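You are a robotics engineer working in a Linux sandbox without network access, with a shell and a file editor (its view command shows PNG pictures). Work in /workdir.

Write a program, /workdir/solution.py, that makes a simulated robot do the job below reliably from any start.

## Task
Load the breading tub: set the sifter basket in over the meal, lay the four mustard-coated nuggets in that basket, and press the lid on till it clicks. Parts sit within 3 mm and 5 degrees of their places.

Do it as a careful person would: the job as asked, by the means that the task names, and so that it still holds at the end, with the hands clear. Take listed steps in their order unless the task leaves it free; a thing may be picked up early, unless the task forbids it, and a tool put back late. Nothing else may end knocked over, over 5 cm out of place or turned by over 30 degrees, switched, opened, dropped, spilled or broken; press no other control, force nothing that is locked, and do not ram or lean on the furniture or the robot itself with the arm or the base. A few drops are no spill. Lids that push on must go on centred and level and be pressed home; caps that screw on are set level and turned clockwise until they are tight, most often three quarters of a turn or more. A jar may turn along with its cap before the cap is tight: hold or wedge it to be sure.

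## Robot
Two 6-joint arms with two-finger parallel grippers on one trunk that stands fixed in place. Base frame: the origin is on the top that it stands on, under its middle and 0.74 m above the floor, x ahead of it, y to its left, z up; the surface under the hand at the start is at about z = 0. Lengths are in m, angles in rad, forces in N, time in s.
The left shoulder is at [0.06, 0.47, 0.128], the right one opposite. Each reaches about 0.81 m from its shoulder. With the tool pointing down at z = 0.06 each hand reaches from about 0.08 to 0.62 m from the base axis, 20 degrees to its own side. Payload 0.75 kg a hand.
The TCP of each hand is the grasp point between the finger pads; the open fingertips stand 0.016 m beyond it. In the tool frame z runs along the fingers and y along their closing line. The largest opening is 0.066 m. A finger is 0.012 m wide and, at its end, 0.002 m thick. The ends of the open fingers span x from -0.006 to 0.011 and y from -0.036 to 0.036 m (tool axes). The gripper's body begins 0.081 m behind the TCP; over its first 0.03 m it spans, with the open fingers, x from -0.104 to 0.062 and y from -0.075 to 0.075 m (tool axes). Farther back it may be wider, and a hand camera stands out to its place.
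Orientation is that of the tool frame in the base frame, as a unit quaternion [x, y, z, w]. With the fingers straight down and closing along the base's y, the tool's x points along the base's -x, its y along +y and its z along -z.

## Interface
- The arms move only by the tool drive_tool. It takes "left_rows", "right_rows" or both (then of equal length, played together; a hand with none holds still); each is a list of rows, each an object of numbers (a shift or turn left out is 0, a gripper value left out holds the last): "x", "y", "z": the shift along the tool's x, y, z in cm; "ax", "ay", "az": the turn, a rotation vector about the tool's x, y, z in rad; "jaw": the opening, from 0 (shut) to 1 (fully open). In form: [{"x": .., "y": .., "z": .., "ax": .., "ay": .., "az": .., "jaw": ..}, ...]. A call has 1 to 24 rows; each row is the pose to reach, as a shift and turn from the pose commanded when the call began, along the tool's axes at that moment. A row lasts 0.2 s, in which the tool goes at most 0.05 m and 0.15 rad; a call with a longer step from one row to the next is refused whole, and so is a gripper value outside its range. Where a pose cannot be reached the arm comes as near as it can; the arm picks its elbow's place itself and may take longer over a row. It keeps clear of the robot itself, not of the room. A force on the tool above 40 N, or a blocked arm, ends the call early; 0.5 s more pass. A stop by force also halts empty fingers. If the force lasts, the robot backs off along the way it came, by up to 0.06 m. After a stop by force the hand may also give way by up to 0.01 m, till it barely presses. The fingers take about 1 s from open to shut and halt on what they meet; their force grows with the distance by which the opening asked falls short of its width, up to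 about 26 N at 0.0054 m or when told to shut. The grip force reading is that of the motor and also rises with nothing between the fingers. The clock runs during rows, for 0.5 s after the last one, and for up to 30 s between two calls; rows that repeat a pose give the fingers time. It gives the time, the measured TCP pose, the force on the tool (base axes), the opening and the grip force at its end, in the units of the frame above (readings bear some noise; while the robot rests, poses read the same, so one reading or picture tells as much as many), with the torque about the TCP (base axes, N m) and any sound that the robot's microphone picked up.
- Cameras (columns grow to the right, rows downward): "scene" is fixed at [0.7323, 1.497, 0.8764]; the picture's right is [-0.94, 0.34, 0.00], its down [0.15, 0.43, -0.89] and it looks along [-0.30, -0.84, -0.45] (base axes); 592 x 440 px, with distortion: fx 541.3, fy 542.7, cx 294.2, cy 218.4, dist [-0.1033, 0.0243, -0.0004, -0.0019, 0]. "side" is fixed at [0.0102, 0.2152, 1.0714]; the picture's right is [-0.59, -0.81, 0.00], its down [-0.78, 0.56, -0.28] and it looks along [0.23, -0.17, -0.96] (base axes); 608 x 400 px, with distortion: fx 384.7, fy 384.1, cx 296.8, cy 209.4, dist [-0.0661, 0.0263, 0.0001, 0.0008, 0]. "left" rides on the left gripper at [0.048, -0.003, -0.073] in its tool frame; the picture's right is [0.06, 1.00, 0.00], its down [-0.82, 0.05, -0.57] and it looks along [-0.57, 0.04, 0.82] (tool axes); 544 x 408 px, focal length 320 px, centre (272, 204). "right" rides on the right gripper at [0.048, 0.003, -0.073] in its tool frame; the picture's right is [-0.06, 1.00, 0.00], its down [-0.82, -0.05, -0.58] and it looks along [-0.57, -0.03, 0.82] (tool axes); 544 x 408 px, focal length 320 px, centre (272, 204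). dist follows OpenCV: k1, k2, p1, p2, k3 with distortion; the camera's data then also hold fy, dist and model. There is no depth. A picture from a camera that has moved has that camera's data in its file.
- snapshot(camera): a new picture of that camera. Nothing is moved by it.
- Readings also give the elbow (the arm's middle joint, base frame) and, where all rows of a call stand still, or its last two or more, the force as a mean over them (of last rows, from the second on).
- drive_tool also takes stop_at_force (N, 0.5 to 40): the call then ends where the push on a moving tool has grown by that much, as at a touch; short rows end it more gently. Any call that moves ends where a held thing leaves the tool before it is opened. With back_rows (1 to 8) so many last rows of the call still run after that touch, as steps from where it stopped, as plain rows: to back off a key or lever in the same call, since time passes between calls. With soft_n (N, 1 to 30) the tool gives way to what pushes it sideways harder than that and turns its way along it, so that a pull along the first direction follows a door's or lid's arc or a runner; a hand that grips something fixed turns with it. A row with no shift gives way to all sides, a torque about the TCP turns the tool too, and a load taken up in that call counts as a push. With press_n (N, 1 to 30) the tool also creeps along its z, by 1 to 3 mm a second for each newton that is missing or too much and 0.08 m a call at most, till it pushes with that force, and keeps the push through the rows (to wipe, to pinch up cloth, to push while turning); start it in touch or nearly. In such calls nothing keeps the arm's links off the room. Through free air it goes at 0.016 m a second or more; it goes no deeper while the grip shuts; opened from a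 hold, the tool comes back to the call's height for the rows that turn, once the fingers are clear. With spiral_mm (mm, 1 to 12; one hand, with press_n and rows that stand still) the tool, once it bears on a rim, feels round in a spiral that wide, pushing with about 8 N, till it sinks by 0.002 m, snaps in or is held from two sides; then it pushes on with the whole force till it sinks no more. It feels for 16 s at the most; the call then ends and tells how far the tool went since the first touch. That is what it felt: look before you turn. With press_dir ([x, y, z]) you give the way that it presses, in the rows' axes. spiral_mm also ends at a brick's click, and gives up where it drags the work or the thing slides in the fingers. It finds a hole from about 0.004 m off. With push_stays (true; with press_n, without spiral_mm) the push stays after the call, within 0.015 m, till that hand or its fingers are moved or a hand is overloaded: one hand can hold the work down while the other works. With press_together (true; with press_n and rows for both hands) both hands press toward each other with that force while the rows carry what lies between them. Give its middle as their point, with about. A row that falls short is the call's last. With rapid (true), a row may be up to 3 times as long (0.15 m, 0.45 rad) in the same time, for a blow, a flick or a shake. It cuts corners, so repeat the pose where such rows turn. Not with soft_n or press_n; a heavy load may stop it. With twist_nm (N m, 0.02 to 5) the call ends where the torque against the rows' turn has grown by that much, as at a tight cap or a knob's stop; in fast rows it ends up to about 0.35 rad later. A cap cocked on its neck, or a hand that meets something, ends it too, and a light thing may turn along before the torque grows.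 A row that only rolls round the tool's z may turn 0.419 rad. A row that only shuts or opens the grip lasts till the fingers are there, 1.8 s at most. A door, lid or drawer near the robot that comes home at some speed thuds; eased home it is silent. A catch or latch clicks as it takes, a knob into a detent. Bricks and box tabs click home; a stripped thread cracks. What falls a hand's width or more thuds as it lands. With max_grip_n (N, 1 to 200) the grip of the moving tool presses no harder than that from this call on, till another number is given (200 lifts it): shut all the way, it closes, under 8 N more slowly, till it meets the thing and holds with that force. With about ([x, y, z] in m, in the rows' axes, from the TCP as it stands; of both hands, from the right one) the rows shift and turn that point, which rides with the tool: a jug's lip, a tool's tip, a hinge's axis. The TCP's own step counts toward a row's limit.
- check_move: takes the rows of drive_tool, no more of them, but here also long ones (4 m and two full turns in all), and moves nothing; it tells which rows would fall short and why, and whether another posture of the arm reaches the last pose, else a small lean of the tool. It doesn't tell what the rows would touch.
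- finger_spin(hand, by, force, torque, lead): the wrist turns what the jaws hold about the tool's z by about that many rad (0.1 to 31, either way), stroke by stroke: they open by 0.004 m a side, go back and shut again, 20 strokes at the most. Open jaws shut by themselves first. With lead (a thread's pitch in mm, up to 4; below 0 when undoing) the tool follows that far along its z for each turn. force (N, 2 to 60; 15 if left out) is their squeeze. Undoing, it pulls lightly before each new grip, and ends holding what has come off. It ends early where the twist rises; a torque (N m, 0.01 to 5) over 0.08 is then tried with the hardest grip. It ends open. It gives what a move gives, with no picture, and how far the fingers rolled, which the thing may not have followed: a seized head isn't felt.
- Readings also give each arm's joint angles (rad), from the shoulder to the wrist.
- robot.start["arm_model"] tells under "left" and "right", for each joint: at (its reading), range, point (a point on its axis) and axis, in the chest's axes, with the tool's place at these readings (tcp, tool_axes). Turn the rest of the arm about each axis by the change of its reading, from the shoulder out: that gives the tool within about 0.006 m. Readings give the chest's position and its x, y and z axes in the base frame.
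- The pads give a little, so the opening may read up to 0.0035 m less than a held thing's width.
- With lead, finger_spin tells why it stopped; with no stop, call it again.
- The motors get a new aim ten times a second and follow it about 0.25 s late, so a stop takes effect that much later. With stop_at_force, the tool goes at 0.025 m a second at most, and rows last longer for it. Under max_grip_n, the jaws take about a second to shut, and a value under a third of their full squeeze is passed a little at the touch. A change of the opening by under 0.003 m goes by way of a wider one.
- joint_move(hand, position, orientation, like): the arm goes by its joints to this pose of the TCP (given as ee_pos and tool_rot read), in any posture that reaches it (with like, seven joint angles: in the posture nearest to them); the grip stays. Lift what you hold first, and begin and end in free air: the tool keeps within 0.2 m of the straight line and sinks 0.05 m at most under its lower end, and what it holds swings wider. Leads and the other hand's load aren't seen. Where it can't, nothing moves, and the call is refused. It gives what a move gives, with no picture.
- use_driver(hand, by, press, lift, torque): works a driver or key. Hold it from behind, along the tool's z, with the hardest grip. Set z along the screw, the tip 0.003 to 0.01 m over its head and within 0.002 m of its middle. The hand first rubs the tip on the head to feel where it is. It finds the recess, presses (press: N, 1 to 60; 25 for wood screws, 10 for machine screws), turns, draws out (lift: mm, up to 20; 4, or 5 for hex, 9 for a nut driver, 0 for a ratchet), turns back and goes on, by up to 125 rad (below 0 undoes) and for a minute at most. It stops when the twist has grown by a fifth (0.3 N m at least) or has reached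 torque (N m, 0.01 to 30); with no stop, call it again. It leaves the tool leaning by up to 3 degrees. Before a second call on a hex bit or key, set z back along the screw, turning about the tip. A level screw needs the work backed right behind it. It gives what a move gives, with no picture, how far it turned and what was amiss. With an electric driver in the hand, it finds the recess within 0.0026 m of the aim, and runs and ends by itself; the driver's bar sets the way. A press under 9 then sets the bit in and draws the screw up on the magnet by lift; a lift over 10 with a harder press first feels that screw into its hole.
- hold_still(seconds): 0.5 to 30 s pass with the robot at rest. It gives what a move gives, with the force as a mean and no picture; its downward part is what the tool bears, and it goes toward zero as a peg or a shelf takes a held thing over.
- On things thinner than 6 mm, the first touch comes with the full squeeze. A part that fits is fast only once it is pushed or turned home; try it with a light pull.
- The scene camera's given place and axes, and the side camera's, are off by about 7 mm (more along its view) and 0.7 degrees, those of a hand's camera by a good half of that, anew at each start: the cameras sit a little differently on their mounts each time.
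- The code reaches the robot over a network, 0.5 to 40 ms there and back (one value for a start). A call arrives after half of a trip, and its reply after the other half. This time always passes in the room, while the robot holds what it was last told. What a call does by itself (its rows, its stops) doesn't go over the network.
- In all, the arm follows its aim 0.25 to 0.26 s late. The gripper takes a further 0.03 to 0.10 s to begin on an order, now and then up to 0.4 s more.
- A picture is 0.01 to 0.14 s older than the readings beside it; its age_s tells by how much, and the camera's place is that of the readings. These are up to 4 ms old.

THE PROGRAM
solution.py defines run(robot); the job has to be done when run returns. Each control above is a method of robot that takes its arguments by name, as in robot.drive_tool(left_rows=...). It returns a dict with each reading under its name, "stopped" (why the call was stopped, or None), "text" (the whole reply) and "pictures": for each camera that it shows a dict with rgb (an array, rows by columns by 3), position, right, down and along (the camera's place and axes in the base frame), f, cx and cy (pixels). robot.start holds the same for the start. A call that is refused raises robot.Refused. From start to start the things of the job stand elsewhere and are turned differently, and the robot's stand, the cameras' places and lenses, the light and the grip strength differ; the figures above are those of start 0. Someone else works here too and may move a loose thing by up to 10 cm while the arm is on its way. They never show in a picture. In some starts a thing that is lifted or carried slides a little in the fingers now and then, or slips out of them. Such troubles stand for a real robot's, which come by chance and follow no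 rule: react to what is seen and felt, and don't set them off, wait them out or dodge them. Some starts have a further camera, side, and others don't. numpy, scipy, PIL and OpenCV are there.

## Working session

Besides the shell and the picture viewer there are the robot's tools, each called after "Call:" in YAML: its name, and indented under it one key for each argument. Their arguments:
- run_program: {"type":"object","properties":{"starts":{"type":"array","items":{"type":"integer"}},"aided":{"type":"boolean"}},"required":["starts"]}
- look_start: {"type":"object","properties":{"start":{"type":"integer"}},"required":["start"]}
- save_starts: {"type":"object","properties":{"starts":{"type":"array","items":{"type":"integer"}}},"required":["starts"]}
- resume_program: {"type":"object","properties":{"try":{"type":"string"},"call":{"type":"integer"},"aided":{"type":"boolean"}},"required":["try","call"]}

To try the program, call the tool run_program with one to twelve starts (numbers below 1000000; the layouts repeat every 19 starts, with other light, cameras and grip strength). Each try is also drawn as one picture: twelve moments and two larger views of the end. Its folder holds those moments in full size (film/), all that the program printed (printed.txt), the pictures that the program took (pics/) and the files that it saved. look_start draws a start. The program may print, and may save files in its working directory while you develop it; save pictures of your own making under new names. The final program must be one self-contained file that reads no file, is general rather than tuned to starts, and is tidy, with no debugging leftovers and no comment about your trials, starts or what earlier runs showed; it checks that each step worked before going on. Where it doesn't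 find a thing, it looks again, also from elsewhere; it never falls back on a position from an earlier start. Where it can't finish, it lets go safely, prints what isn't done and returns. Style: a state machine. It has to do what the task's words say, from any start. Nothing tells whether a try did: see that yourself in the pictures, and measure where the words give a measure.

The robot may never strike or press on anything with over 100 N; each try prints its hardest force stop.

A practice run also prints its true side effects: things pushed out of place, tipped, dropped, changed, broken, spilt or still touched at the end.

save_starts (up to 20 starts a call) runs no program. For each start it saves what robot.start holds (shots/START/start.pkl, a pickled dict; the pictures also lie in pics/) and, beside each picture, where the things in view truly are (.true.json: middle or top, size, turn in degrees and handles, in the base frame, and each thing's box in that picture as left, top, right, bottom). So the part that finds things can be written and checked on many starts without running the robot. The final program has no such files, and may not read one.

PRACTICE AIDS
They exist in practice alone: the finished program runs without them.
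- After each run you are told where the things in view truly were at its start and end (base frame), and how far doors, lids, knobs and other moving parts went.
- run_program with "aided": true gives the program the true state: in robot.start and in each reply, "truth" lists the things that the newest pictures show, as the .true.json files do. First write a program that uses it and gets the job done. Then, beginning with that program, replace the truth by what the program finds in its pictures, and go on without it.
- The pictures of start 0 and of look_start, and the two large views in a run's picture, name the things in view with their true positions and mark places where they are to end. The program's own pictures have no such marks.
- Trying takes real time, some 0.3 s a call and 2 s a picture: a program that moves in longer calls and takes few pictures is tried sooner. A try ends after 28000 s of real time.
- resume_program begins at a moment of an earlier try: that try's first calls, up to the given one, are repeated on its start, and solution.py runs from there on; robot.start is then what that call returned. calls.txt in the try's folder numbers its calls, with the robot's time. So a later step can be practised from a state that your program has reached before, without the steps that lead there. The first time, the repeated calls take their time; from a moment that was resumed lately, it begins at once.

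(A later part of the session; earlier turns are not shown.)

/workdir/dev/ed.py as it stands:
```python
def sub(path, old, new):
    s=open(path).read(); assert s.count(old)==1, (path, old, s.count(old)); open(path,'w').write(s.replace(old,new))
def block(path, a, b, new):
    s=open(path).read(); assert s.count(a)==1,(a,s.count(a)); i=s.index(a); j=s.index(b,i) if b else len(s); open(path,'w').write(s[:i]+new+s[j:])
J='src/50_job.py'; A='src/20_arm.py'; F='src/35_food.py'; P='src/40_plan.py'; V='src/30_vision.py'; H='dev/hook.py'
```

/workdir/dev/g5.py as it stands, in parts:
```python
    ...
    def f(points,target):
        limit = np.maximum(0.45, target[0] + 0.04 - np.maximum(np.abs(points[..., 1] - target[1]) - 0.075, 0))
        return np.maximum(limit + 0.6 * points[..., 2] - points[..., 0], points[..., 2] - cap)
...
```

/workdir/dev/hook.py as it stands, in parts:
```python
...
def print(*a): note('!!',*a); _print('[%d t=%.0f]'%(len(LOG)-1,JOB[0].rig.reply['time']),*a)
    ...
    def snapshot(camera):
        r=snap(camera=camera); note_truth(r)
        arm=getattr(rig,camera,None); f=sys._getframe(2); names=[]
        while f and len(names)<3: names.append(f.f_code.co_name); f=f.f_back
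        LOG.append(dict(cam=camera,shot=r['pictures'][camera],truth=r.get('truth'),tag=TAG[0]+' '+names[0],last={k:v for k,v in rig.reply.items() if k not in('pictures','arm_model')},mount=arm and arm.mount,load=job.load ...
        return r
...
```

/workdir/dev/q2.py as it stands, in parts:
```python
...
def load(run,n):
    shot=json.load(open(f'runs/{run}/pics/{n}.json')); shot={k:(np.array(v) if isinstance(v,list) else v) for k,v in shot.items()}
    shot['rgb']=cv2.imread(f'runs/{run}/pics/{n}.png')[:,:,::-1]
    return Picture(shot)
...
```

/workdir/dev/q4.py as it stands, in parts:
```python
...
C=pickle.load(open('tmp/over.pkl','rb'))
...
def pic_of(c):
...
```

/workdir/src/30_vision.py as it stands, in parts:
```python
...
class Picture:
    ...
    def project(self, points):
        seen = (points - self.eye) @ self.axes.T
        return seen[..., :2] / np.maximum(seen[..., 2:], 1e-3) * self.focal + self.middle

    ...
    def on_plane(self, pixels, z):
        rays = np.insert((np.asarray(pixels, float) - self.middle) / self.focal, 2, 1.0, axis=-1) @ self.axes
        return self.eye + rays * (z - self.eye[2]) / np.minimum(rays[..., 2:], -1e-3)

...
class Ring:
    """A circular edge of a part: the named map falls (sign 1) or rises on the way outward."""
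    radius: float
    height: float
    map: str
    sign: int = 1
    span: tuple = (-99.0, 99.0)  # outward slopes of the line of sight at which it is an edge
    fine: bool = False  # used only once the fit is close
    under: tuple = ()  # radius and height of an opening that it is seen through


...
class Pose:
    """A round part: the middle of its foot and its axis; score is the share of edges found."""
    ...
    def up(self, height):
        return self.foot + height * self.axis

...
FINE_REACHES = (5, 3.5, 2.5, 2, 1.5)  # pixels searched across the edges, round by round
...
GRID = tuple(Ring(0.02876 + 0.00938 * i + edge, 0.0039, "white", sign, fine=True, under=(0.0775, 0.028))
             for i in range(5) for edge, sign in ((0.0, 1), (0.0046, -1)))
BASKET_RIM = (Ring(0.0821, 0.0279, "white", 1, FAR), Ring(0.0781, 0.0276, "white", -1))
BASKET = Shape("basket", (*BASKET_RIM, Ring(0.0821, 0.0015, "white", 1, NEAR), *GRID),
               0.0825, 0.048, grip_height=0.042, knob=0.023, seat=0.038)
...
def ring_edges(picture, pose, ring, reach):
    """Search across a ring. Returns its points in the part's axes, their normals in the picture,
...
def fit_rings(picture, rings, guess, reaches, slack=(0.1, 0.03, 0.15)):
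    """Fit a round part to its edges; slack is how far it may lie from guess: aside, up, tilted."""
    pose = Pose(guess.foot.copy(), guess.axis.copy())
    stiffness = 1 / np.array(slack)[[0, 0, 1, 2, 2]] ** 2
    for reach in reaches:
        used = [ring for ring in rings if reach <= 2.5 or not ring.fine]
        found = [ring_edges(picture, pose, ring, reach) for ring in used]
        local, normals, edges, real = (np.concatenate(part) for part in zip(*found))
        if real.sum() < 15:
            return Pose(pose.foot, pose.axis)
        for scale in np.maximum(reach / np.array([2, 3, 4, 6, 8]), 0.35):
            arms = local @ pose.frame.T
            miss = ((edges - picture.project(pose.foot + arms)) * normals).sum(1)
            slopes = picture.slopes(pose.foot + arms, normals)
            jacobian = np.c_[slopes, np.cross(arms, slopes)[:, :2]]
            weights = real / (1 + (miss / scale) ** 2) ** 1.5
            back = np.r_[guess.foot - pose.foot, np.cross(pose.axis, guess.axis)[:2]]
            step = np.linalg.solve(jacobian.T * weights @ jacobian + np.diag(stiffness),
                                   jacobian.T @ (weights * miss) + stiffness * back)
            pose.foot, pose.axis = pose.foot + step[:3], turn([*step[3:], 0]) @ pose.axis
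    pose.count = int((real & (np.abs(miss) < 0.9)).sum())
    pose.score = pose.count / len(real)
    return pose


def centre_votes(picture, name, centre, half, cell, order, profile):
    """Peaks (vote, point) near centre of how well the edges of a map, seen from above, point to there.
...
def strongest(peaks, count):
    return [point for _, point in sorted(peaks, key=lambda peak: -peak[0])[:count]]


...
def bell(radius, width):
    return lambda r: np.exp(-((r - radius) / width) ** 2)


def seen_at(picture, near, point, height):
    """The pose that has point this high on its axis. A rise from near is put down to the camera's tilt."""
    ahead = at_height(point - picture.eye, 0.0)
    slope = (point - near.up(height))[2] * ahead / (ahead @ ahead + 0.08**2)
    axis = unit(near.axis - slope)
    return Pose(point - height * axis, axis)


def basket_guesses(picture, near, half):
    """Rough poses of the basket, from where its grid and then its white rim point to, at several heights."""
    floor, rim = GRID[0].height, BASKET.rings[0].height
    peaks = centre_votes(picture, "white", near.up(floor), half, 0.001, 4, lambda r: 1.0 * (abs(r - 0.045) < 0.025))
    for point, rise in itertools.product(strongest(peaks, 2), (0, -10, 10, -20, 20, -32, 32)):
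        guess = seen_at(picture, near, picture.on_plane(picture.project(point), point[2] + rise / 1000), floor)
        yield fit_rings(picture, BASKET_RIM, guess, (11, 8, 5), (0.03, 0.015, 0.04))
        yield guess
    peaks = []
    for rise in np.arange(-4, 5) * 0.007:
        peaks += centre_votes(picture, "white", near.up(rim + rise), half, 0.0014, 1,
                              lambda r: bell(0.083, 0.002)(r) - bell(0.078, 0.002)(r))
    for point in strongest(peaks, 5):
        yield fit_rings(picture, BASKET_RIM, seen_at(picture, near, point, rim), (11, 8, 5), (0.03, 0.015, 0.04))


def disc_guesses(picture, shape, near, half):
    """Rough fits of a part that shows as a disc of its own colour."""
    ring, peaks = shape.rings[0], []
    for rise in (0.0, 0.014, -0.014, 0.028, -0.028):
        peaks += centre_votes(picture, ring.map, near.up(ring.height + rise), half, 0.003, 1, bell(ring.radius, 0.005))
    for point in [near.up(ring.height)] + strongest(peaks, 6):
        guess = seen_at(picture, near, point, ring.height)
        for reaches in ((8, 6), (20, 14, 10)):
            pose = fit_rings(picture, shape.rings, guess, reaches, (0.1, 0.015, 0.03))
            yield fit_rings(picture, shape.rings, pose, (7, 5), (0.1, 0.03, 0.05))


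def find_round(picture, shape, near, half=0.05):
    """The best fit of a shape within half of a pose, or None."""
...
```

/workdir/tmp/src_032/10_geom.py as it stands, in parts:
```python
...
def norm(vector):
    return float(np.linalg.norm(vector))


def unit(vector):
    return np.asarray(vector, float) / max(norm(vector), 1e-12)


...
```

```bash
cd /workdir; export OMP_NUM_THREADS=1 OPENBLAS_NUM_THREADS=1
cat > dev/q9.py <<'E'
src=open('dev/q4.py').read().split('def one')[0]
exec(src)
R=pickle.load(open('tmp/over_true.pkl','rb'))
def one(k):
    c,r=C[k],R[k]
    if not r: return None
    pic=pic_of(c); floor=GRID[0].height; t=pic.project(r[0]+floor*r[1]); near=Pose(c['foot'],c['axis']); peaks=[]; t0=time.process_time()
    for rise in np.arange(-4,5)*0.007:
        peaks+=centre_votes(pic,"white",near.up(floor+rise),0.07,0.0014,1,lambda r: -sum(g.sign*bell(g.radius,0.0015)(r) for g in GRID))
    t0=time.process_time()-t0
    top=strongest(peaks,3)
    fits=[fit_rings(pic,BASKET.rings,seen_at(pic,near,p,floor),FINE_REACHES) for p in top]
    fits2=[fit_rings(pic,BASKET.rings,seen_at(pic,near,p,floor),(2.5,2.5,2,1.5)) for p in top]
    return c['name'],t0,[round(v,3) for v in sorted([v for v,_ in peaks],reverse=True)[:3]],[round(norm(pic.project(p)-t),1) for p in top],[norm(f.foot-r[0])<0.002 and f.score>0.55 for f in fits],[norm(f.foot-r[0])<0.002 and f.score>0.55 for f in fits2]
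with mp.Pool(2) as P: O=[o for o in P.map(one,range(len(C)),1) if o]
print(np.percentile([o[3][0] if o[3] else 99 for o in O],[50,75,90,97,100]),np.mean([o[1] for o in O]),'ok',sum(any(o[4]) for o in O),sum(any(o[5]) for o in O),sum(any(o[5]+o[4]) for o in O),len(O))
for o in O:
    if not any(o[4]) or o[0][:3] in('031','032'): print(o[0],[float(v) for v in o[2]],[float(v) for v in o[3]],np.int_(o[4]),np.int_(o[5]))
E
time python3 dev/q9.py
```

```text
[ 5.1  9.2 10.5 11.4 33.1] 0.5594016695214725 ok 7 0 7 163
021_start77:58 [0.205, 0.195, 0.191] [1.6, 1.2, 2.7] [0 0 0] [0 0 0]
021_start77:74 [0.201, 0.191, 0.175] [9.2, 5.1, 1.5] [0 0 0] [0 0 0]
021_start79:50 [0.213, 0.185, 0.167] [10.2, 2.0, 0.3] [0 0 0] [0 0 0]
021_start79:111 [0.14, 0.112, 0.112] [9.9, 18.7, 19.2] [0 0 0] [0 0 0]
021_start79:120 [0.163, 0.162, 0.116] [1.7, 10.4, 19.6] [0 0 0] [0 0 0]
024_start81:28 [0.228, 0.213, 0.205] [2.1, 9.7, 2.7] [0 0 0] [0 0 0]
024_start81:40 [0.227, 0.193, 0.179] [11.4, 1.4, 0.9] [0 0 0] [0 0 0]
024_start81:48 [0.174, 0.157, 0.135] [8.3, 4.3, 2.6] [0 0 0] [0 0 0]
024_start81:58 [0.139, 0.131, 0.127] [1.3, 1.8, 4.3] [0 0 0] [0 0 0]
024_start82:30 [0.205, 0.199, 0.176] [6.3, 3.7, 9.8] [0 0 0] [0 0 0]
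024_start82:38 [0.236, 0.169, 0.167] [9.8, 17.7, 1.3] [0 0 0] [0 0 0]
024_start82:50 [0.121, 0.116, 0.114] [7.6, 10.2, 4.9] [0 0 0] [0 0 0]
024_start82:62 [0.136, 0.133, 0.132] [3.6, 2.4, 8.5] [0 0 0] [0 0 0]
024_start83:29 [0.175, 0.172, 0.167] [9.7, 5.0, 7.2] [0 0 0] [0 0 0]
024_start83:37 [0.105, 0.099, 0.095] [9.1, 13.2, 17.2] [0 0 0] [0 0 0]
024_start83:45 [0.136, 0.117, 0.106] [9.0, 12.2, 19.8] [0 0 0] [0 0 0]
024_start83:57 [0.092, 0.09, 0.079] [7.9, 16.6, 9.2] [0 0 0] [0 0 0]
024_start84:26 [0.284, 0.233, 0.206] [10.8, 1.4, 9.4] [0 0 0] [0 0 0]
024_start84:38 [0.22, 0.213, 0.178] [4.8, 10.0, 1.0] [0 0 0] [0 0 0]
024_start84:54 [0.164, 0.164, 0.158] [4.3, 1.0, 2.2] [0 0 0] [0 0 0]
024_start85:28 [0.309, 0.234, 0.217] [10.5, 2.7, 1.9] [0 0 0] [0 0 0]
024_start85:40 [0.284, 0.255, 0.255] [1.3, 0.8, 6.2] [0 0 0] [0 0 0]
024_start85:48 [0.249, 0.233, 0.229] [1.6, 2.0, 4.6] [0 0 0] [0 0 0]
024_start85:56 [0.153, 0.142, 0.133] [3.6, 2.5, 8.2] [0 0 0] [0 0 0]
024_start86:28 [0.326, 0.241, 0.231] [1.7, 1.5, 10.3] [0 0 0] [0 0 0]
024_start86:36 [0.241, 0.218, 0.211] [1.0, 3.7, 1.2] [0 0 0] [0 0 0]
024_start86:48 [0.161, 0.16, 0.159] [8.6, 3.9, 2.7] [0 0 0] [0 0 0]
024_start86:56 [0.122, 0.097, 0.091] [9.0, 18.0, 18.2] [0 0 0] [0 0 0]
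024_start89:45 [0.316, 0.284, 0.283] [2.9, 7.6, 2.3] [0 0 0] [0 0 0]
024_start89:52 [0.147, 0.146, 0.132] [10.3, 3.9, 7.4] [0 0 0] [0 0 0]
024_start89:60 [0.143, 0.126, 0.123] [10.3, 22.6, 9.6] [0 0 0] [0 0 0]
024_start89:68 [0.195, 0.171, 0.159] [8.0, 2.5, 10.2] [0 0 0] [0 0 0]
024_start98:29 [0.246, 0.245, 0.205] [1.9, 4.4, 9.4] [0 0 0] [0 0 0]
024_start98:42 [0.218, 0.19, 0.179] [8.6, 1.6, 6.8] [0 0 0] [0 0 0]
024_start98:55 [0.224, 0.183, 0.174] [8.7, 2.1, 1.0] [0 0 0] [0 0 0]
024_start98:67 [0.123, 0.111, 0.101] [10.2, 1.4, 3.7] [0 0 0] [0 0 0]
025_start108:31 [0.255, 0.249, 0.21] [8.5, 2.0, 6.9] [0 0 0] [0 0 0]
025_start108:39 [0.182, 0.173, 0.162] [1.9, 2.6, 8.9] [0 0 0] [0 0 0]
025_start108:52 [0.141, 0.139, 0.133] [9.8, 2.8, 1.3] [0 0 0] [0 0 0]
025_start108:63 [0.102, 0.098, 0.092] [11.7, 19.8, 9.0] [0 0 0] [0 0 0]
025_start117:31 [0.263, 0.262, 0.23] [4.7, 0.9, 8.8] [0 0 0] [0 0 0]
025_start117:39 [0.227, 0.223, 0.198] [2.0, 10.3, 1.6] [0 0 0] [0 0 0]
025_start117:66 [0.13, 0.11, 0.103] [10.4, 3.8, 2.6] [0 0 0] [0 0 0]
026_start100:28 [0.222, 0.206, 0.196] [1.7, 2.3, 10.4] [0 0 0] [0 0 0]
026_start100:50 [0.224, 0.191, 0.19] [11.0, 2.8, 1.9] [0 0 0] [0 0 0]
026_start100:63 [0.217, 0.206, 0.192] [2.4, 5.6, 5.3] [0 0 0] [0 0 0]
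026_start100:71 [0.085, 0.085, 0.084] [25.2, 18.3, 21.9] [0 0 0] [0 0 0]
026_start110:34 [0.19, 0.151, 0.15] [10.8, 18.4, 2.3] [0 0 0] [0 0 0]
026_start110:42 [0.096, 0.09, 0.082] [10.2, 19.3, 19.5] [0 0 0] [0 0 0]
026_start110:66 [0.09, 0.086, 0.078] [9.7, 1.8, 18.8] [0 0 0] [0 0 0]
026_start136:25 [0.27, 0.25, 0.22] [0.6, 4.8, 3.2] [0 0 0] [0 0 0]
026_start136:33 [0.226, 0.219, 0.196] [0.8, 8.9, 2.2] [0 0 0] [0 0 0]
026_start136:41 [0.156, 0.132, 0.131] [11.6, 0.6, 14.9] [0 0 0] [0 0 0]
026_start136:53 [0.14, 0.136, 0.107] [2.6, 8.6, 0.6] [0 0 0] [0 0 0]
026_start87:37 [0.268, 0.229, 0.207] [3.7, 7.4, 2.0] [0 0 0] [0 0 0]
026_start87:45 [0.209, 0.208, 0.2] [5.1, 10.7, 6.4] [0 0 0] [0 0 0]
026_start87:53 [0.148, 0.127, 0.119] [7.8, 2.1, 4.4] [0 0 0] [0 0 0]
026_start87:64 [0.185, 0.155, 0.155] [2.8, 2.5, 9.0] [0 0 0] [0 0 0]
026_start88:32 [0.236, 0.228, 0.225] [2.7, 6.9, 9.3] [0 0 0] [0 0 0]
026_start88:40 [0.259, 0.247, 0.235] [4.4, 0.6, 1.5] [0 0 0] [0 0 0]
026_start88:48 [0.157, 0.156, 0.142] [8.7, 8.7, 1.3] [0 0 0] [0 0 0]
026_start90:25 [0.239, 0.233, 0.199] [11.2, 3.5, 3.5] [0 0 0] [0 0 0]
026_start90:33 [0.252, 0.239, 0.21] [2.1, 9.3, 5.5] [0 0 0] [0 0 0]
026_start90:41 [0.145, 0.14, 0.129] [2.2, 10.8, 20.7] [0 0 0] [0 0 0]
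026_start90:49 [0.121, 0.115, 0.096] [7.8, 43.1, 51.7] [0 0 0] [0 0 0]
026_start92:24 [0.313, 0.259, 0.249] [1.3, 2.6, 1.3] [0 0 0] [0 0 0]
026_start92:32 [0.232, 0.232, 0.22] [3.6, 1.3, 3.9] [0 0 0] [0 0 0]
026_start92:40 [0.153, 0.142, 0.126] [0.7, 8.2, 12.9] [0 0 0] [0 0 0]
026_start92:48 [0.113, 0.112, 0.103] [3.2, 8.9, 44.8] [0 0 0] [0 0 0]
026_start93:39 [0.159, 0.13, 0.128] [8.8, 17.8, 2.8] [0 0 0] [0 0 0]
026_start93:51 [0.19, 0.172, 0.169] [4.9, 1.6, 3.6] [0 0 0] [0 0 0]
026_start93:59 [0.098, 0.092, 0.086] [2.5, 9.2, 53.4] [0 0 0] [0 0 0]
027_start101:31 [0.225, 0.221, 0.214] [2.8, 9.4, 0.5] [0 0 0] [0 0 0]
027_start101:39 [0.24, 0.228, 0.206] [1.0, 1.4, 2.5] [0 0 0] [0 0 0]
027_start101:51 [0.206, 0.188, 0.185] [8.3, 10.9, 0.4] [0 0 0] [0 0 0]
027_start101:89 [0.155, 0.146, 0.143] [5.9, 11.5, 20.1] [0 0 0] [0 0 0]
027_start102:30 [0.247, 0.239, 0.223] [4.2, 1.0, 1.8] [0 0 0] [0 0 0]
027_start102:38 [0.221, 0.194, 0.185] [2.4, 4.2, 5.6] [0 0 0] [0 0 0]
027_start102:49 [0.143, 0.137, 0.11] [9.5, 2.8, 4.5] [0 0 0] [0 0 0]
027_start102:75 [0.097, 0.087, 0.079] [10.2, 21.3, 22.9] [0 0 0] [0 0 0]
027_start103:26 [0.312, 0.262, 0.248] [2.4, 2.9, 1.2] [0 0 0] [0 0 0]
027_start103:38 [0.295, 0.252, 0.224] [10.4, 1.5, 10.3] [0 0 0] [0 0 0]
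027_start103:51 [0.188, 0.172, 0.167] [1.5, 10.1, 2.1] [0 0 0] [0 0 0]
027_start103:66 [0.186, 0.174, 0.173] [1.3, 3.9, 0.7] [0 0 0] [0 0 0]
027_start104:31 [0.276, 0.215, 0.191] [8.3, 1.4, 1.3] [0 0 0] [0 0 0]
027_start104:43 [0.2, 0.177, 0.174] [8.6, 4.6, 2.7] [0 0 0] [0 0 0]
027_start104:51 [0.19, 0.175, 0.148] [9.8, 3.9, 16.5] [0 0 0] [0 0 0]
027_start104:65 [0.129, 0.12, 0.106] [4.2, 3.4, 1.6] [0 0 0] [0 0 0]
029_start114:24 [0.324, 0.263, 0.247] [2.7, 2.2, 1.6] [0 0 0] [0 0 0]
029_start114:32 [0.229, 0.224, 0.222] [2.4, 0.7, 2.1] [0 0 0] [0 0 0]
029_start114:40 [0.133, 0.126, 0.122] [7.4, 2.5, 41.4] [0 0 0] [0 0 0]
029_start114:48 [0.117, 0.11, 0.1] [3.3, 2.4, 1.0] [0 0 0] [0 0 0]
029_start115:32 [0.222, 0.214, 0.205] [1.5, 7.6, 1.6] [0 0 0] [0 0 0]
029_start115:44 [0.211, 0.19, 0.177] [1.5, 1.1, 8.4] [0 0 0] [0 0 0]
029_start115:52 [0.218, 0.177, 0.172] [8.0, 1.9, 11.6] [0 0 0] [0 0 0]
029_start115:60 [0.136, 0.116, 0.111] [9.2, 4.0, 16.3] [0 0 0] [0 0 0]
029_start116:32 [0.247, 0.247, 0.214] [5.2, 0.9, 1.5] [0 0 0] [0 0 0]
029_start116:40 [0.147, 0.139, 0.115] [2.1, 2.1, 4.9] [0 0 0] [0 0 0]
029_start116:48 [0.18, 0.171, 0.158] [10.7, 3.3, 15.5] [0 0 0] [0 0 0]
029_start116:60 [0.112, 0.101, 0.099] [8.3, 1.6, 5.1] [0 0 0] [0 0 0]
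029_start120:30 [0.201, 0.174, 0.168] [8.3, 2.6, 4.7] [0 0 0] [0 0 0]
029_start120:38 [0.197, 0.172, 0.164] [8.4, 2.0, 4.2] [0 0 0] [0 0 0]
029_start120:50 [0.118, 0.102, 0.097] [9.9, 20.7, 37.7] [0 0 0] [0 0 0]
029_start120:62 [0.094, 0.091, 0.087] [0.4, 13.1, 7.9] [0 0 0] [0 0 0]
029_start121:31 [0.223, 0.215, 0.211] [4.9, 1.7, 1.6] [0 0 0] [0 0 0]
029_start121:39 [0.171, 0.143, 0.142] [1.6, 3.5, 9.3] [0 0 0] [0 0 0]
029_start121:47 [0.178, 0.178, 0.139] [8.2, 11.3, 18.3] [0 0 0] [0 0 0]
029_start127:29 [0.287, 0.277, 0.229] [10.1, 3.6, 7.5] [0 0 0] [0 0 0]
029_start127:37 [0.175, 0.17, 0.153] [1.3, 9.3, 9.7] [0 0 0] [0 0 0]
029_start127:60 [0.185, 0.183, 0.148] [4.1, 8.9, 0.8] [0 0 0] [0 0 0]
029_start127:68 [0.118, 0.103, 0.096] [10.8, 20.8, 7.8] [0 0 0] [0 0 0]
029_start131:26 [0.27, 0.264, 0.229] [8.5, 3.7, 2.5] [0 0 0] [0 0 0]
029_start131:34 [0.234, 0.225, 0.222] [11.4, 4.9, 1.7] [0 0 0] [0 0 0]
029_start131:42 [0.256, 0.239, 0.228] [2.3, 0.4, 5.4] [0 0 0] [0 0 0]
029_start131:59 [0.167, 0.148, 0.142] [1.1, 1.7, 9.1] [0 0 0] [0 0 0]
029_start132:24 [0.32, 0.28, 0.26] [1.7, 4.5, 2.2] [0 0 0] [0 0 0]
029_start132:32 [0.154, 0.153, 0.15] [9.3, 3.9, 5.0] [0 0 0] [0 0 0]
029_start132:40 [0.24, 0.224, 0.195] [10.6, 1.9, 3.1] [0 0 0] [0 0 0]
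029_start132:53 [0.155, 0.145, 0.136] [2.9, 1.3, 9.2] [0 0 0] [0 0 0]
030_start134:42 [0.324, 0.297, 0.281] [1.5, 2.0, 4.4] [0 0 0] [0 0 0]
030_start134:50 [0.22, 0.215, 0.209] [1.0, 9.0, 8.9] [0 0 0] [0 0 0]
030_start134:68 [0.201, 0.189, 0.163] [2.3, 1.3, 8.4] [0 0 0] [0 0 0]
030_start134:81 [0.124, 0.092, 0.083] [8.6, 1.5, 18.1] [0 0 0] [0 0 0]
030_start138:28 [0.272, 0.235, 0.234] [8.9, 1.2, 1.1] [0 0 0] [0 0 0]
030_start138:36 [0.206, 0.192, 0.18] [3.0, 4.7, 2.9] [0 0 0] [0 0 0]
030_start138:48 [0.139, 0.138, 0.123] [4.7, 7.9, 17.1] [0 0 0] [0 0 0]
030_start138:58 [0.139, 0.132, 0.131] [1.4, 8.6, 3.3] [0 0 0] [0 0 0]
030_start145:38 [0.262, 0.229, 0.198] [10.5, 3.0, 9.0] [0 0 0] [0 0 0]
030_start145:46 [0.285, 0.263, 0.254] [0.9, 3.5, 4.6] [0 0 0] [0 0 0]
030_start145:54 [0.144, 0.142, 0.126] [1.2, 10.0, 18.5] [0 0 0] [0 0 0]
030_start145:62 [0.202, 0.201, 0.199] [1.7, 0.2, 6.2] [0 0 0] [0 0 0]
030_start146:49 [0.257, 0.245, 0.175] [8.8, 3.6, 0.9] [0 0 0] [0 0 0]
030_start146:57 [0.2, 0.191, 0.183] [9.4, 3.9, 11.9] [0 0 0] [0 0 0]
030_start146:66 [0.196, 0.186, 0.174] [0.7, 1.3, 3.0] [0 0 0] [0 0 0]
030_start146:77 [0.075, 0.072, 0.066] [13.8, 10.7, 18.7] [0 0 0] [0 0 0]
030_start147:27 [0.294, 0.283, 0.228] [10.2, 4.0, 0.5] [0 0 0] [0 0 0]
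030_start147:35 [0.267, 0.236, 0.18] [2.4, 8.5, 5.5] [0 0 0] [0 0 0]
030_start147:43 [0.154, 0.137, 0.131] [2.6, 11.8, 8.6] [0 0 0] [0 0 0]
030_start147:51 [0.179, 0.174, 0.169] [1.8, 2.1, 5.9] [0 0 0] [0 0 0]
030_start148:32 [0.23, 0.2, 0.177] [8.6, 3.3, 1.4] [0 0 0] [0 0 0]
030_start148:40 [0.167, 0.148, 0.141] [10.7, 5.0, 13.2] [0 0 0] [0 0 0]
030_start148:69 [0.125, 0.119, 0.113] [3.9, 9.0, 4.8] [0 0 0] [0 0 0]
030_start149:31 [0.225, 0.198, 0.198] [2.7, 9.1, 5.4] [0 0 0] [0 0 0]
030_start149:39 [0.154, 0.149, 0.137] [4.0, 6.0, 2.2] [0 0 0] [0 0 0]
030_start149:47 [0.167, 0.147, 0.144] [7.7, 0.7, 12.2] [0 0 0] [0 0 0]
030_start149:68 [0.082, 0.075, 0.071] [33.1, 7.6, 30.6] [0 0 0] [0 0 0]
030_start165:27 [0.211, 0.206, 0.174] [9.5, 2.1, 13.8] [0 0 0] [0 0 0]
030_start165:39 [0.19, 0.18, 0.158] [2.8, 9.0, 7.2] [0 0 0] [0 0 0]
030_start165:47 [0.173, 0.158, 0.135] [3.5, 9.3, 7.3] [0 0 0] [0 0 0]
030_start165:63 [0.101, 0.097, 0.085] [1.2, 9.2, 11.3] [0 0 0] [0 0 0]
032_start1913:140 [0.191, 0.188, 0.162] [1.2, 2.0, 4.7] [0 0 0] [0 0 0]
032_start1913:158 [0.217, 0.196, 0.173] [1.8, 2.0, 10.0] [0 0 0] [0 0 0]
032_start1913:175 [0.215, 0.195, 0.175] [1.7, 2.1, 9.9] [0 0 0] [0 0 0]
031_start1903:204 [0.142, 0.135, 0.124] [2.1, 3.3, 9.6] [0 0 0] [0 0 0]
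031_start1903:221 [0.152, 0.15, 0.142] [1.3, 8.8, 2.6] [0 0 0] [0 0 0]
031_start1903:237 [0.152, 0.151, 0.143] [9.3, 0.8, 3.1] [0 0 0] [0 0 0]
real	1m38.694s
user	2m56.443s
sys	0m15.412s
```

```bash
cd /workdir; export OMP_NUM_THREADS=1 OPENBLAS_NUM_THREADS=1
sed -i 's/lambda r: -sum(/lambda r: sum(/' dev/q9.py; time python3 dev/q9.py | head -30
```

```text
[ 1.8  4.  17.7 19.  21.1] 0.5200252218957058 ok 128 131 132 163
021_start79:111 [0.15, 0.122, 0.111] [18.4, 8.8, 26.5] [0 0 0] [0 0 0]
024_start82:38 [0.232, 0.181, 0.17] [17.8, 8.8, 8.4] [0 0 0] [0 0 0]
024_start82:50 [0.134, 0.125, 0.12] [17.1, 19.5, 7.9] [0 0 0] [0 0 0]
024_start83:37 [0.124, 0.122, 0.112] [17.9, 21.8, 9.8] [0 0 0] [0 0 0]
024_start83:45 [0.133, 0.131, 0.125] [18.9, 21.6, 17.0] [0 0 0] [0 0 0]
024_start83:57 [0.096, 0.093, 0.091] [16.4, 1.0, 24.4] [0 0 0] [0 0 0]
024_start86:56 [0.12, 0.099, 0.097] [17.7, 25.6, 8.7] [0 0 0] [0 0 0]
024_start89:60 [0.146, 0.13, 0.128] [6.0, 13.9, 9.0] [0 0 0] [0 0 0]
025_start108:63 [0.099, 0.094, 0.091] [20.7, 11.7, 17.4] [0 0 0] [0 0 0]
026_start100:71 [0.099, 0.096, 0.092] [17.5, 21.2, 23.5] [0 0 0] [0 0 0]
026_start110:42 [0.106, 0.096, 0.092] [19.0, 27.3, 9.8] [0 0 0] [0 0 0]
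026_start110:57 [0.156, 0.154, 0.133] [2.6, 9.0, 16.3] [0 0 0] [0 0 0]
026_start90:49 [0.134, 0.102, 0.098] [18.9, 7.7, 11.8] [0 0 0] [0 0 0]
026_start92:48 [0.119, 0.112, 0.103] [8.6, 17.5, 5.4] [0 0 0] [0 0 0]
026_start93:39 [0.164, 0.138, 0.134] [18.1, 7.5, 9.3] [0 0 0] [0 0 0]
026_start93:59 [0.104, 0.101, 0.089] [18.0, 9.8, 18.9] [0 0 0] [0 0 0]
027_start101:89 [0.161, 0.15, 0.133] [17.4, 22.0, 14.9] [0 0 0] [0 0 0]
027_start102:75 [0.096, 0.096, 0.094] [21.1, 13.2, 30.7] [0 0 0] [0 0 0]
029_start114:40 [0.142, 0.14, 0.106] [16.7, 11.2, 12.0] [0 0 0] [0 0 0]
029_start115:60 [0.15, 0.128, 0.124] [17.4, 1.9, 25.5] [0 0 0] [0 0 0]
029_start116:60 [0.134, 0.118, 0.106] [15.5, 10.0, 22.1] [0 0 0] [0 0 0]
029_start120:50 [0.128, 0.108, 0.102] [19.1, 8.4, 29.1] [0 0 0] [0 0 0]
029_start121:64 [0.149, 0.13, 0.127] [15.9, 9.4, 24.7] [0 0 0] [0 0 0]
029_start127:68 [0.11, 0.098, 0.097] [11.3, 18.5, 7.6] [0 0 0] [0 0 0]
030_start134:81 [0.116, 0.114, 0.089] [17.6, 10.5, 25.6] [0 0 0] [0 0 0]
030_start145:54 [0.167, 0.143, 0.125] [18.5, 10.5, 1.7] [0 0 0] [0 0 0]
030_start146:77 [0.093, 0.092, 0.09] [18.4, 23.5, 25.8] [0 0 0] [0 0 0]
030_start148:40 [0.19, 0.162, 0.151] [19.6, 12.9, 12.0] [0 0 0] [0 0 0]
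030_start149:47 [0.161, 0.156, 0.15] [16.9, 7.8, 12.5] [0 0 0] [0 0 0]
real	1m32.950s
user	2m49.769s
sys	0m11.404s
```

```bash
cd /workdir; export OMP_NUM_THREADS=1 OPENBLAS_NUM_THREADS=1
python3 - <<'E'
exec(open('dev/ed.py').read())
sub(V,'''        used = [ring for ring in rings if reach <= 2.5 or not ring.fine]
        found = [ring_edges(picture, pose, ring, reach) for ring in used]
''','''        found = [ring_edges(picture, pose, ring, reach) for ring in rings if not ring.fine]
        if reach <= 2.5 or reach <= 5 and sum(len(points) for points, *_ in found) < 40:
            found += [ring_edges(picture, pose, ring, reach) for ring in rings if ring.fine]
''')
sub(V,"# used only once the fit is close","# used only once the fit is close, or where the others hardly show")
block(V,'def basket_guesses','def disc_guesses','''def ring_guesses(picture, near, half, height, profile):
    """Rough poses of the basket from white rings at a height on it, sought at several distances."""
    peaks = []
    for rise in np.arange(-4, 5) * 0.007:
        peaks += centre_votes(picture, "white", near.up(height + rise), half, 0.0014, 1, profile)
    return [seen_at(picture, near, point, height) for point in strongest(peaks, 5)]


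def basket_guesses(picture, near, half):
    """Rough poses of the basket: from its grid's rings, from where that grid points to, from its white rim."""
    floor, rim = GRID[0].height, BASKET.rings[0].height
    yield from ring_guesses(picture, near, half, floor,
                            lambda r: sum(ring.sign * bell(ring.radius, 0.0015)(r) for ring in GRID))
    peaks = centre_votes(picture, "white", near.up(floor), half, 0.001, 4, lambda r: 1.0 * (abs(r - 0.045) < 0.025))
    for point, rise in itertools.product(strongest(peaks, 2), (0, -10, 10, -20, 20, -32, 32)):
        guess = seen_at(picture, near, picture.on_plane(picture.project(point), point[2] + rise / 1000), floor)
        yield fit_rings(picture, BASKET_RIM, guess, (11, 8, 5), (0.03, 0.015, 0.04))
        yield guess
    for guess in ring_guesses(picture, near, half, rim, lambda r: bell(0.083, 0.002)(r) - bell(0.078, 0.002)(r)):
        yield fit_rings(picture, BASKET_RIM, guess, (11, 8, 5), (0.03, 0.015, 0.04))


''')
E
cat > dev/q5.py <<'E'
src=open('dev/q4.py').read().split('def one')[0]
exec(src)
R=pickle.load(open('tmp/over_true.pkl','rb'))
def rim(k):
    c=C[k]; pic=pic_of(c); return sum(len(ring_edges(pic,Pose(c['foot'],c['axis']),r,2)[0]) for r in BASKET.rings if not r.fine)
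S=sorted(range(len(C)),key=rim)
def one(i):
    k=S[i]; c=C[k]; pic=pic_of(c); rng=np.random.default_rng(i); res=[]
    for j in range(4 if i<20 else 1):
        near=Pose(c['foot']+rng.normal(0,[.008,.008,.005]),unit(c['axis']+rng.normal(0,[.025,.025,0])))
        res.append(find_round(pic,BASKET,near))
    if any(p is None or R[k] is None or norm(p.foot-R[k][0])>0.0015 for p in res):
        print(i,c['name'],R[k] and (1000*(R[k][0]-c['foot'])).round(),[p and '%s %.2f'%((1000*(p.foot-c['foot'])).round().astype(int).tolist(),p.score) for p in res],flush=True)
with mp.Pool(2) as P: P.map(one,range(len(S)),1)
E
time python3 dev/q5.py
```

```text
6 030_start165:24 None ['[-8, 8, 3] 0.74', '[-8, 8, 3] 0.74', '[-8, 8, 3] 0.74', '[-8, 8, 3] 0.75']
7 025_start117:47 None ['[0, -5, -2] 0.77', '[0, -5, -2] 0.77', '[0, -5, -2] 0.77', '[0, -5, -2] 0.77']
13 027_start102:46 None ['[-1, 4, -2] 0.70', '[-1, 4, -2] 0.70', '[-1, 4, -2] 0.70', '[-1, 4, -2] 0.70']
15 021_start79:117 None [None, None, None, None]
real	5m8.373s
user	8m4.976s
sys	0m32.690s
```

```bash
cd /workdir; ls runs/032_start1911/pics | grep png | tail -26 | tr '\n' ' '; sed -n 300,330p runs/032_start1911/calls.txt | tr '\n' ';'; cat mkf.sh; cat dev/fault.py; grep -h -A14 "^PRESS_LID" runs/030_start1{34,38,45}/trace.txt | cut -c1-110
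```

```text
327_right.png 329_right.png 331_right.png 333_right.png 335_right.png 337_right.png 339_right.png 341_right.png 343_right.png 345_right.png 347_right.png 350_right.png 352_right.png 375_right.png 377_right.png 379_right.png 381_right.png 383_right.png 397_left.png 400_left.png 402_left.png 404_left.png 406_left.png 409_left.png 411_left.png 425_right.png 300 449.8 s drive_tool;301 449.8 s snapshot;302 452.5 s drive_tool;303 452.5 s snapshot;304 455.2 s drive_tool;305 455.2 s snapshot;306 456.4 s drive_tool;307 456.5 s snapshot;308 459.3 s drive_tool;309 459.3 s snapshot;310 461.9 s drive_tool;311 461.9 s snapshot;312 463.4 s drive_tool;313 463.4 s snapshot;314 464.6 s drive_tool;315 465.7 s drive_tool;316 466.9 s drive_tool;317 468.0 s drive_tool;318 469.1 s drive_tool;319 470.2 s drive_tool;320 471.3 s drive_tool;321 472.4 s drive_tool;322 473.7 s drive_tool;323 475.2 s hold_still;324 476.5 s drive_tool;325 478.0 s drive_tool;326 479.2 s drive_tool;327 480.5 s drive_tool;328 481.2 s joint_move;329 482.3 s drive_tool;330 483.0 s joint_move;#!/bin/bash
cd /workdir; sed "s/@@/$1/" dev/fault.py > tmp/fault.py; cat src/*.py dev/hook.py tmp/fault.py > solution.py; python -m py_compile solution.py

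# ================= injected faults (development only)
FAULTS=dict(@@)
_servo=Job.servo
def servo(job,steps):
    key='drop_'+job.load.kind.name; arm=job.load.arm
    if key in FAULTS:
        d=FAULTS.pop(key); arm.move(arm.position+np.array(d)); arm.grip(0.055); arm.grip(0); raise Setback('injected drop')
    key='bad_'+job.load.kind.name
    if FAULTS.get(key,0)>0:
        FAULTS[key]-=1; raise Setback('injected setback')
    return _servo(job,steps)
Job.servo=servo
_place=Job.choose_place
def choose_place(job,*a):
    w=_place(job,*a); k=job.visits[State.LAY_NUGGET]
    if FAULTS.get('over')==k: return None
    d=FAULTS.get('n%d'%k)
    if w and d:
        m=w.position+w.frame@job.load.middle; w.position=w.position+unit(at_height(m,0))*d[0]+d[1]*UP
    return w
Job.choose_place=choose_place
_centred=Job.basket_centred.fget
def _bc(job):
    if len(job.laid) in FAULTS.get('re',[]):
        FAULTS['re'].remove(len(job.laid)); FAULTS['skew']=len(job.laid)<4; return False
    return _centred(job)
Job.basket_centred=property(_bc)
_servo2=Job.servo
def servo2(job,steps):
    if FAULTS.pop('skew',None): job.tub=Pose(job.tub.foot+0.0028*level(np.random.rand()*6.28),job.tub.axis); say('skewed')
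    return _servo2(job,steps)
Job.servo=servo2
PRESS_LID t=614 cpu 83
   [94] press [356.7  15.2 116.4] [ 3.3 -2.9 11.7]
   [94] press [356.7  15.2 116.4] [-1.5  2.8 12. ]
   [94] press [356.7  15.2 116.3] [ 1.3 -1.  18.3]
   [94] heard snap stopped None
   [94] press [356.4  15.6 115.3] [ 1.9 -3.6 22.9]
   [94] press [356.4  15.6 115.3] [-0.8  2.2  4.6]
ASSESS t=625 cpu 83
   [95] tub [357.2  21.2  -1.6] 0.00 ['lid', 'basket'] [ 1.3  0.  -0.7] tilt 0.6 true [ 2.  0. 38.] 0 laid ['4
WITHDRAW t=630 cpu 88
--
PRESS_LID t=410 cpu 59
   [80] press [351.3 -97.  121.7] [  5.3 -10.    3.5]
   [80] press [351.2 -96.8 121.4] [ 5.2 -7.   7.2]
   [80] press [351.2 -96.1 120.9] [ 2.  -1.5  6.7]
   [80] press [351.2 -96.  120.5] [ 4.2 -6.1 11.5]
   [80] press [350.9 -95.9 120. ] [ 2.6 -3.5 13.7]
   [80] heard snap stopped None
   [80] press [351.3 -95.7 119.2] [ 4.1 -5.6 19.6]
   [80] press [351.1 -95.4 119.7] [ 0.5  0.4 -3.9]
ASSESS t=424 cpu 59
   [81] tub [350.1 -94.5   0.7] 0.00 ['lid', 'basket'] [ 0.  -0.  -0.8] tilt 1.2 true [ 0.  0. 38.] 0 laid ['4
WITHDRAW t=431 cpu 64
--
PRESS_LID t=397 cpu 67
   [77] press [ 238.2 -135.   118.9] [0.3 1.6 6.5]
   [77] press [ 238.2 -135.   118.8] [-0.8  4.   9.1]
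   [77] press [ 238.2 -135.   118.7] [ 1.8 -3.3 16.4]
   [77] press [ 238.2 -135.1  118.5] [-0.6  3.7 17.6]
   [77] heard snap stopped None
   [77] press [ 237.8 -134.9  117.2] [ 0.   1.3 22.8]
   [77] press [ 238.9 -133.3  117.8] [ 0.5 -1.2  3.8]
ASSESS t=411 cpu 67
   [78] tub [ 222. -129.   -2.] 0.00 ['basket', 'lid'] [ 0.2 -0.  -0.8] tilt 2.8 true [ 0.  0. 38.] 0 laid ['3
WITHDRAW t=418 cpu 72
```

```bash
cd /workdir; python3 - <<'E'
import cv2, numpy as np
def sheet(d,names,out):
    ims=[]
    for n in names:
        im=cv2.imread(f'{d}/pics/{n}.png'); cv2.putText(im,n,(5,20),0,0.7,(0,0,255),2); ims.append(im)
    while len(ims)%3: ims.append(np.zeros_like(ims[0]))
    cv2.imwrite(out,np.vstack([np.hstack(ims[i:i+3]) for i in range(0,len(ims),3)]))
sheet('runs/032_start1911',['343_right','350_right','352_right','375_right','383_right','425_right'],'tmp/a.png')
E
grep -c snapshot runs/032_start1911/calls.txt; awk '$2>405 && $2<466' runs/032_start1911/calls.txt | grep snapshot | tr '\n' ';'; ls runs/032_start1911/pics | grep png | tail -40 | head -15| tr '\n' ' '
```

```text
97
268 406.6 s snapshot;270 408.6 s snapshot;282 425.0 s snapshot;285 435.1 s snapshot;287 438.4 s snapshot;289 441.0 s snapshot;291 442.2 s snapshot;293 444.8 s snapshot;295 446.1 s snapshot;297 447.3 s snapshot;299 448.6 s snapshot;301 449.8 s snapshot;303 452.5 s snapshot;305 455.2 s snapshot;307 456.5 s snapshot;309 459.3 s snapshot;311 461.9 s snapshot;313 463.4 s snapshot;256_right.png 259_right.png 262_right.png 264_right.png 276_right.png 280_right.png 282_right.png 298_right.png 302_left.png 304_left.png 306_left.png 319_right.png 322_right.png 325_right.png 327_right.png 
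```

View /workdir/tmp/a.png

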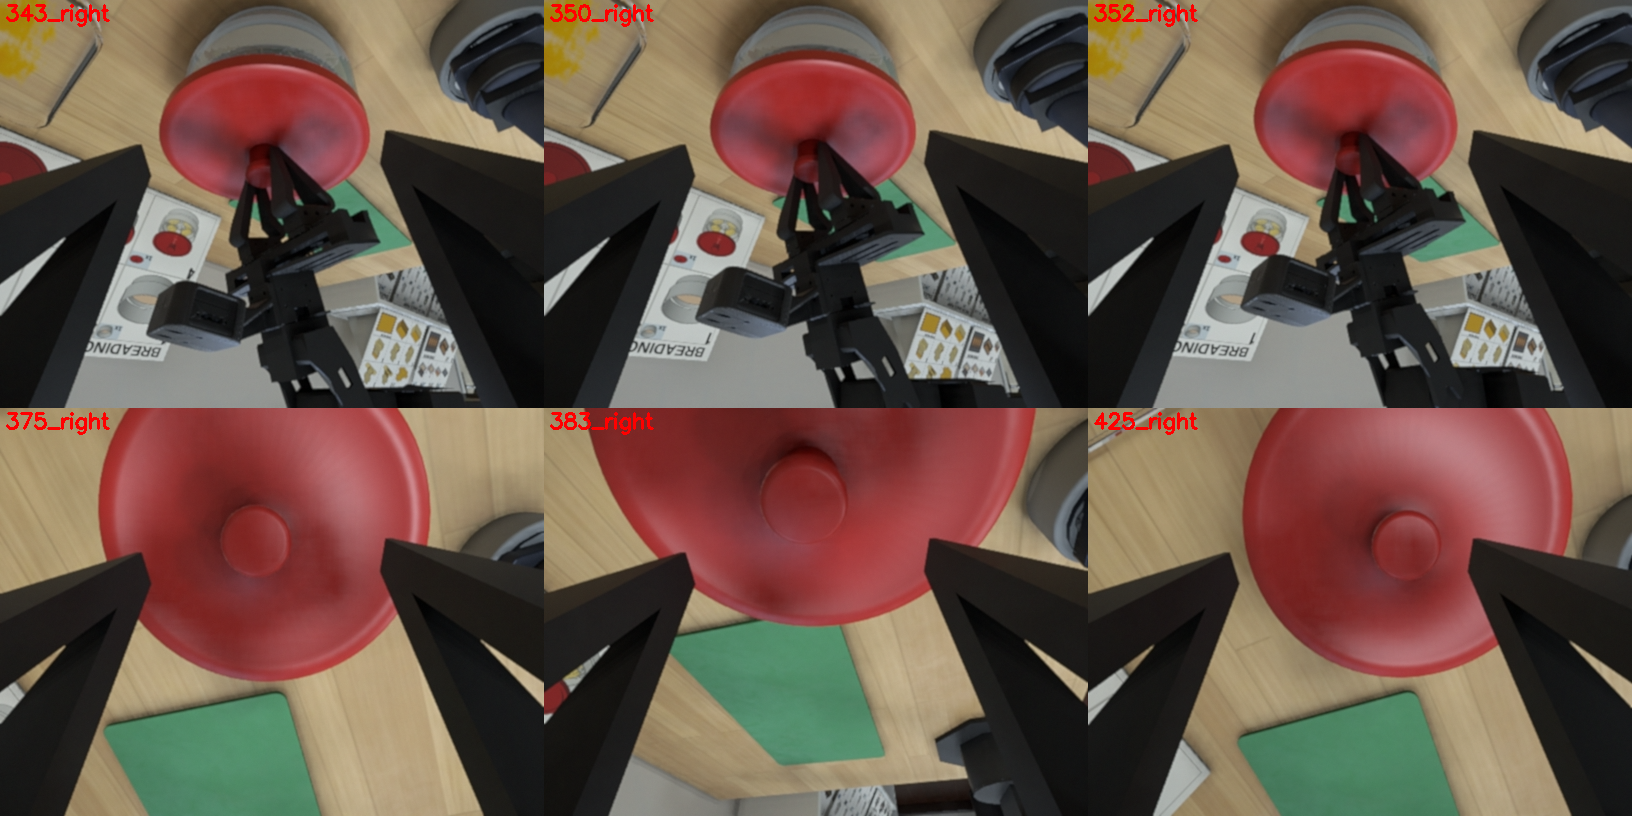

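```bash
cd /workdir; cat > solution.py <<'E'
def run(robot):
    print(robot.start["text"][:700])
    r = robot.snapshot(camera="right")
    for t in r.get("truth") or []:
        if "tub" in t["name"] and "leaf" not in t["name"] or "basket" in t["name"]:
            print({k: v for k, v in t.items() if k not in ("box", "handles")})
E
```

```text
(no output)
```

Call:
resume_program:
  try: "032_start1911"
  call: 322
  aided: true

```text
start 1911: the program ran to its end; ended at 473 s after 1 calls; force stops 1, the hardest at 40 N; side effects: breader lid is still touched; picture: runs/033_start1911/film.png
truly, at the start (base frame, m): breading tub middle [0.191, -0.105, 0.046], turned -66.0 degrees; sifter basket middle [0.343, 0.152, 0.032], turned -94.0 degrees; mustard-coated catfish nugget middle [0.442, -0.202, 0.011], turned -130.0 degrees; mustard-coated catfish nugget middle [0.19, -0.353, 0.011], turned 134.0 degrees; mustard-coated catfish nugget middle [0.413, -0.071, 0.011], turned 164.0 degrees; mustard-coated catfish nugget middle [0.493, -0.403, 0.011], turned 89.0 degrees; breading tub lid middle [0.314, 0.419, 0.027], turned 60.0 degrees; green drying board middle [0.35, 0.257, 0.004], turned -94.0 degrees; square glass dish middle [0.355, -0.355, 0.014], turned -90.0 degrees; breading tub leaflet middle [0.607, -0.123, 0.133], turned -87.0 degrees
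truly, at the end (base frame, m): breading tub middle [0.191, -0.105, 0.046], turned -66.0 degrees; sifter basket middle [0.194, -0.105, 0.062], turned -124.0 degrees; mustard-coated catfish nugget middle [0.233, -0.078, 0.053], turned -29.0 degrees; mustard-coated catfish nugget middle [0.153, -0.128, 0.053], turned 168.0 degrees; mustard-coated catfish nugget middle [0.215, -0.139, 0.053], turned 65.0 degrees; mustard-coated catfish nugget middle [0.17, -0.068, 0.053], turned 170.0 degrees; breading tub lid middle [0.189, -0.107, 0.109], turned -9.0 degrees; square glass dish middle [0.355, -0.355, 0.014], turned -90.0 degrees; breading tub leaflet middle [0.607, -0.123, 0.133], turned -87.0 degrees; green drying board middle [0.35, 0.257, 0.004], turned -94.0 degrees
time: 473.5
left_ee_pos: [0.1859, -0.1139, 0.1228]
left_tool_rot: [0.619, 0.768, -0.073, 0.145]
left_wrist_force: [-0.5, -0.2, 2.6]
left_moment: [0.03, 0.12, 0.01]
left_width: 0.0312
left_gripper_force: 33.2
left_joint angles: [1.384, 0.679, 0.0, 0.93, -0.082, 1.215, 0.044]
left_elbow: [0.1039, 0.2395, 0.3209]
right_ee_pos: [0.0587, -0.2317, 0.2636]
right_tool_rot: [-0.409, 0.888, 0.087, 0.19]
right_wrist_force: [0.2, -0.5, -0.9]
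right_moment: [0.01, -0.02, 0.01]
right_width: 0.0656
right_gripper_force: 0.0
right_joint angles: [1.869, -0.578, 0.0, 2.033, -0.354, 1.457, 1.005]
right_elbow: [0.0927, -0.578, 0.4124]
left joints allow a turn about the tool's z of: [2.967, -2.967]
chest position:
{'name': 'breading tub', 'centre': [0.191, -0.105, 0.046], 'size': [0.181, 0.181, 0.092], 'yaw': -66.0, 'tilt': 0, 'foot_top_z': [0.0, 0.092]}
{'name': 'sifter basket', 'centre': [0.194, -0.105, 0.062], 'size': [0.165, 0.165, 0.048], 'yaw': -124.0, 'tilt': 0, 'foot_top_z': [0.038, 0.086]}
{'name': 'breading tub lid', 'centre': [0.189, -0.107, 0.109], 'size': [0.195, 0.195, 0.04], 'yaw': -9.0, 'tilt': 3, 'foot_top_z': [0.082, 0.135]}
```

Call:
resume_program:
  try: "032_start1911"
  call: 320
  aided: true

```text
start 1911: the program ran to its end; ended at 471 s after 1 calls; force stops 0; side effects: breader lid is still touched; picture: runs/034_start1911/film.png
truly, at the start (base frame, m): breading tub middle [0.191, -0.105, 0.046], turned -66.0 degrees; sifter basket middle [0.343, 0.152, 0.032], turned -94.0 degrees; mustard-coated catfish nugget middle [0.442, -0.202, 0.011], turned -130.0 degrees; mustard-coated catfish nugget middle [0.19, -0.353, 0.011], turned 134.0 degrees; mustard-coated catfish nugget middle [0.413, -0.071, 0.011], turned 164.0 degrees; mustard-coated catfish nugget middle [0.493, -0.403, 0.011], turned 89.0 degrees; breading tub lid middle [0.314, 0.419, 0.027], turned 60.0 degrees; green drying board middle [0.35, 0.257, 0.004], turned -94.0 degrees; square glass dish middle [0.355, -0.355, 0.014], turned -90.0 degrees; breading tub leaflet middle [0.607, -0.123, 0.133], turned -87.0 degrees
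truly, at the end (base frame, m): breading tub middle [0.191, -0.105, 0.046], turned -66.0 degrees; sifter basket middle [0.194, -0.105, 0.062], turned -124.0 degrees; mustard-coated catfish nugget middle [0.233, -0.078, 0.052], turned -29.0 degrees; mustard-coated catfish nugget middle [0.153, -0.128, 0.052], turned 168.0 degrees; mustard-coated catfish nugget middle [0.215, -0.139, 0.052], turned 65.0 degrees; mustard-coated catfish nugget middle [0.17, -0.068, 0.052], turned 170.0 degrees; breading tub lid middle [0.189, -0.107, 0.108], turned -9.0 degrees; square glass dish middle [0.355, -0.355, 0.014], turned -90.0 degrees; breading tub leaflet middle [0.607, -0.123, 0.133], turned -87.0 degrees; green drying board middle [0.35, 0.257, 0.004], turned -94.0 degrees
time: 471.1
left_ee_pos: [0.1853, -0.1139, 0.1228]
left_tool_rot: [0.621, 0.767, -0.073, 0.145]
left_wrist_force: [-0.7, 1.8, 31.4]
left_moment: [-0.04, 0.1, -0.14]
left_width: 0.0313
left_gripper_force: 33.2
left_joint angles: [1.384, 0.681, 0.0, 0.93, -0.08, 1.215, 0.04]
left_elbow: [0.1039, 0.2395, 0.3209]
right_ee_pos: [0.0587, -0.2317, 0.2636]
right_tool_rot: [-0.409, 0.888, 0.087, 0.19]
right_wrist_force: [0.3, -0.5, -0.9]
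right_moment: [0.01, -0.02, 0.01]
right_width: 0.0656
right_gripper_force: 0.0
right_joint angles: [1.869, -0.578, 0.0, 2.033, -0.354, 1.457, 1.005]
right_elbow: [0.0927, -0.578, 0.4124]
left joints allow a turn about the tool's z of: [2.967, -2.967]
chest position: 
{'name': 'breading tub', 'centre': [0.191, -0.105, 0.046], 'size': [0.181, 0.181, 0.092], 'yaw': -66.0, 'tilt': 0, 'foot_top_z': [0.0, 0.092]}
{'name': 'sifter basket', 'centre': [0.194, -0.105, 0.062], 'size': [0.165, 0.165, 0.048], 'yaw': -124.0, 'tilt': 0, 'foot_top_z': [0.038, 0.086]}
{'name': 'breading tub lid', 'centre': [0.189, -0.107, 0.108], 'size': [0.195, 0.195, 0.04], 'yaw': -9.0, 'tilt': 3, 'foot_top_z': [0.082, 0.134]}
```

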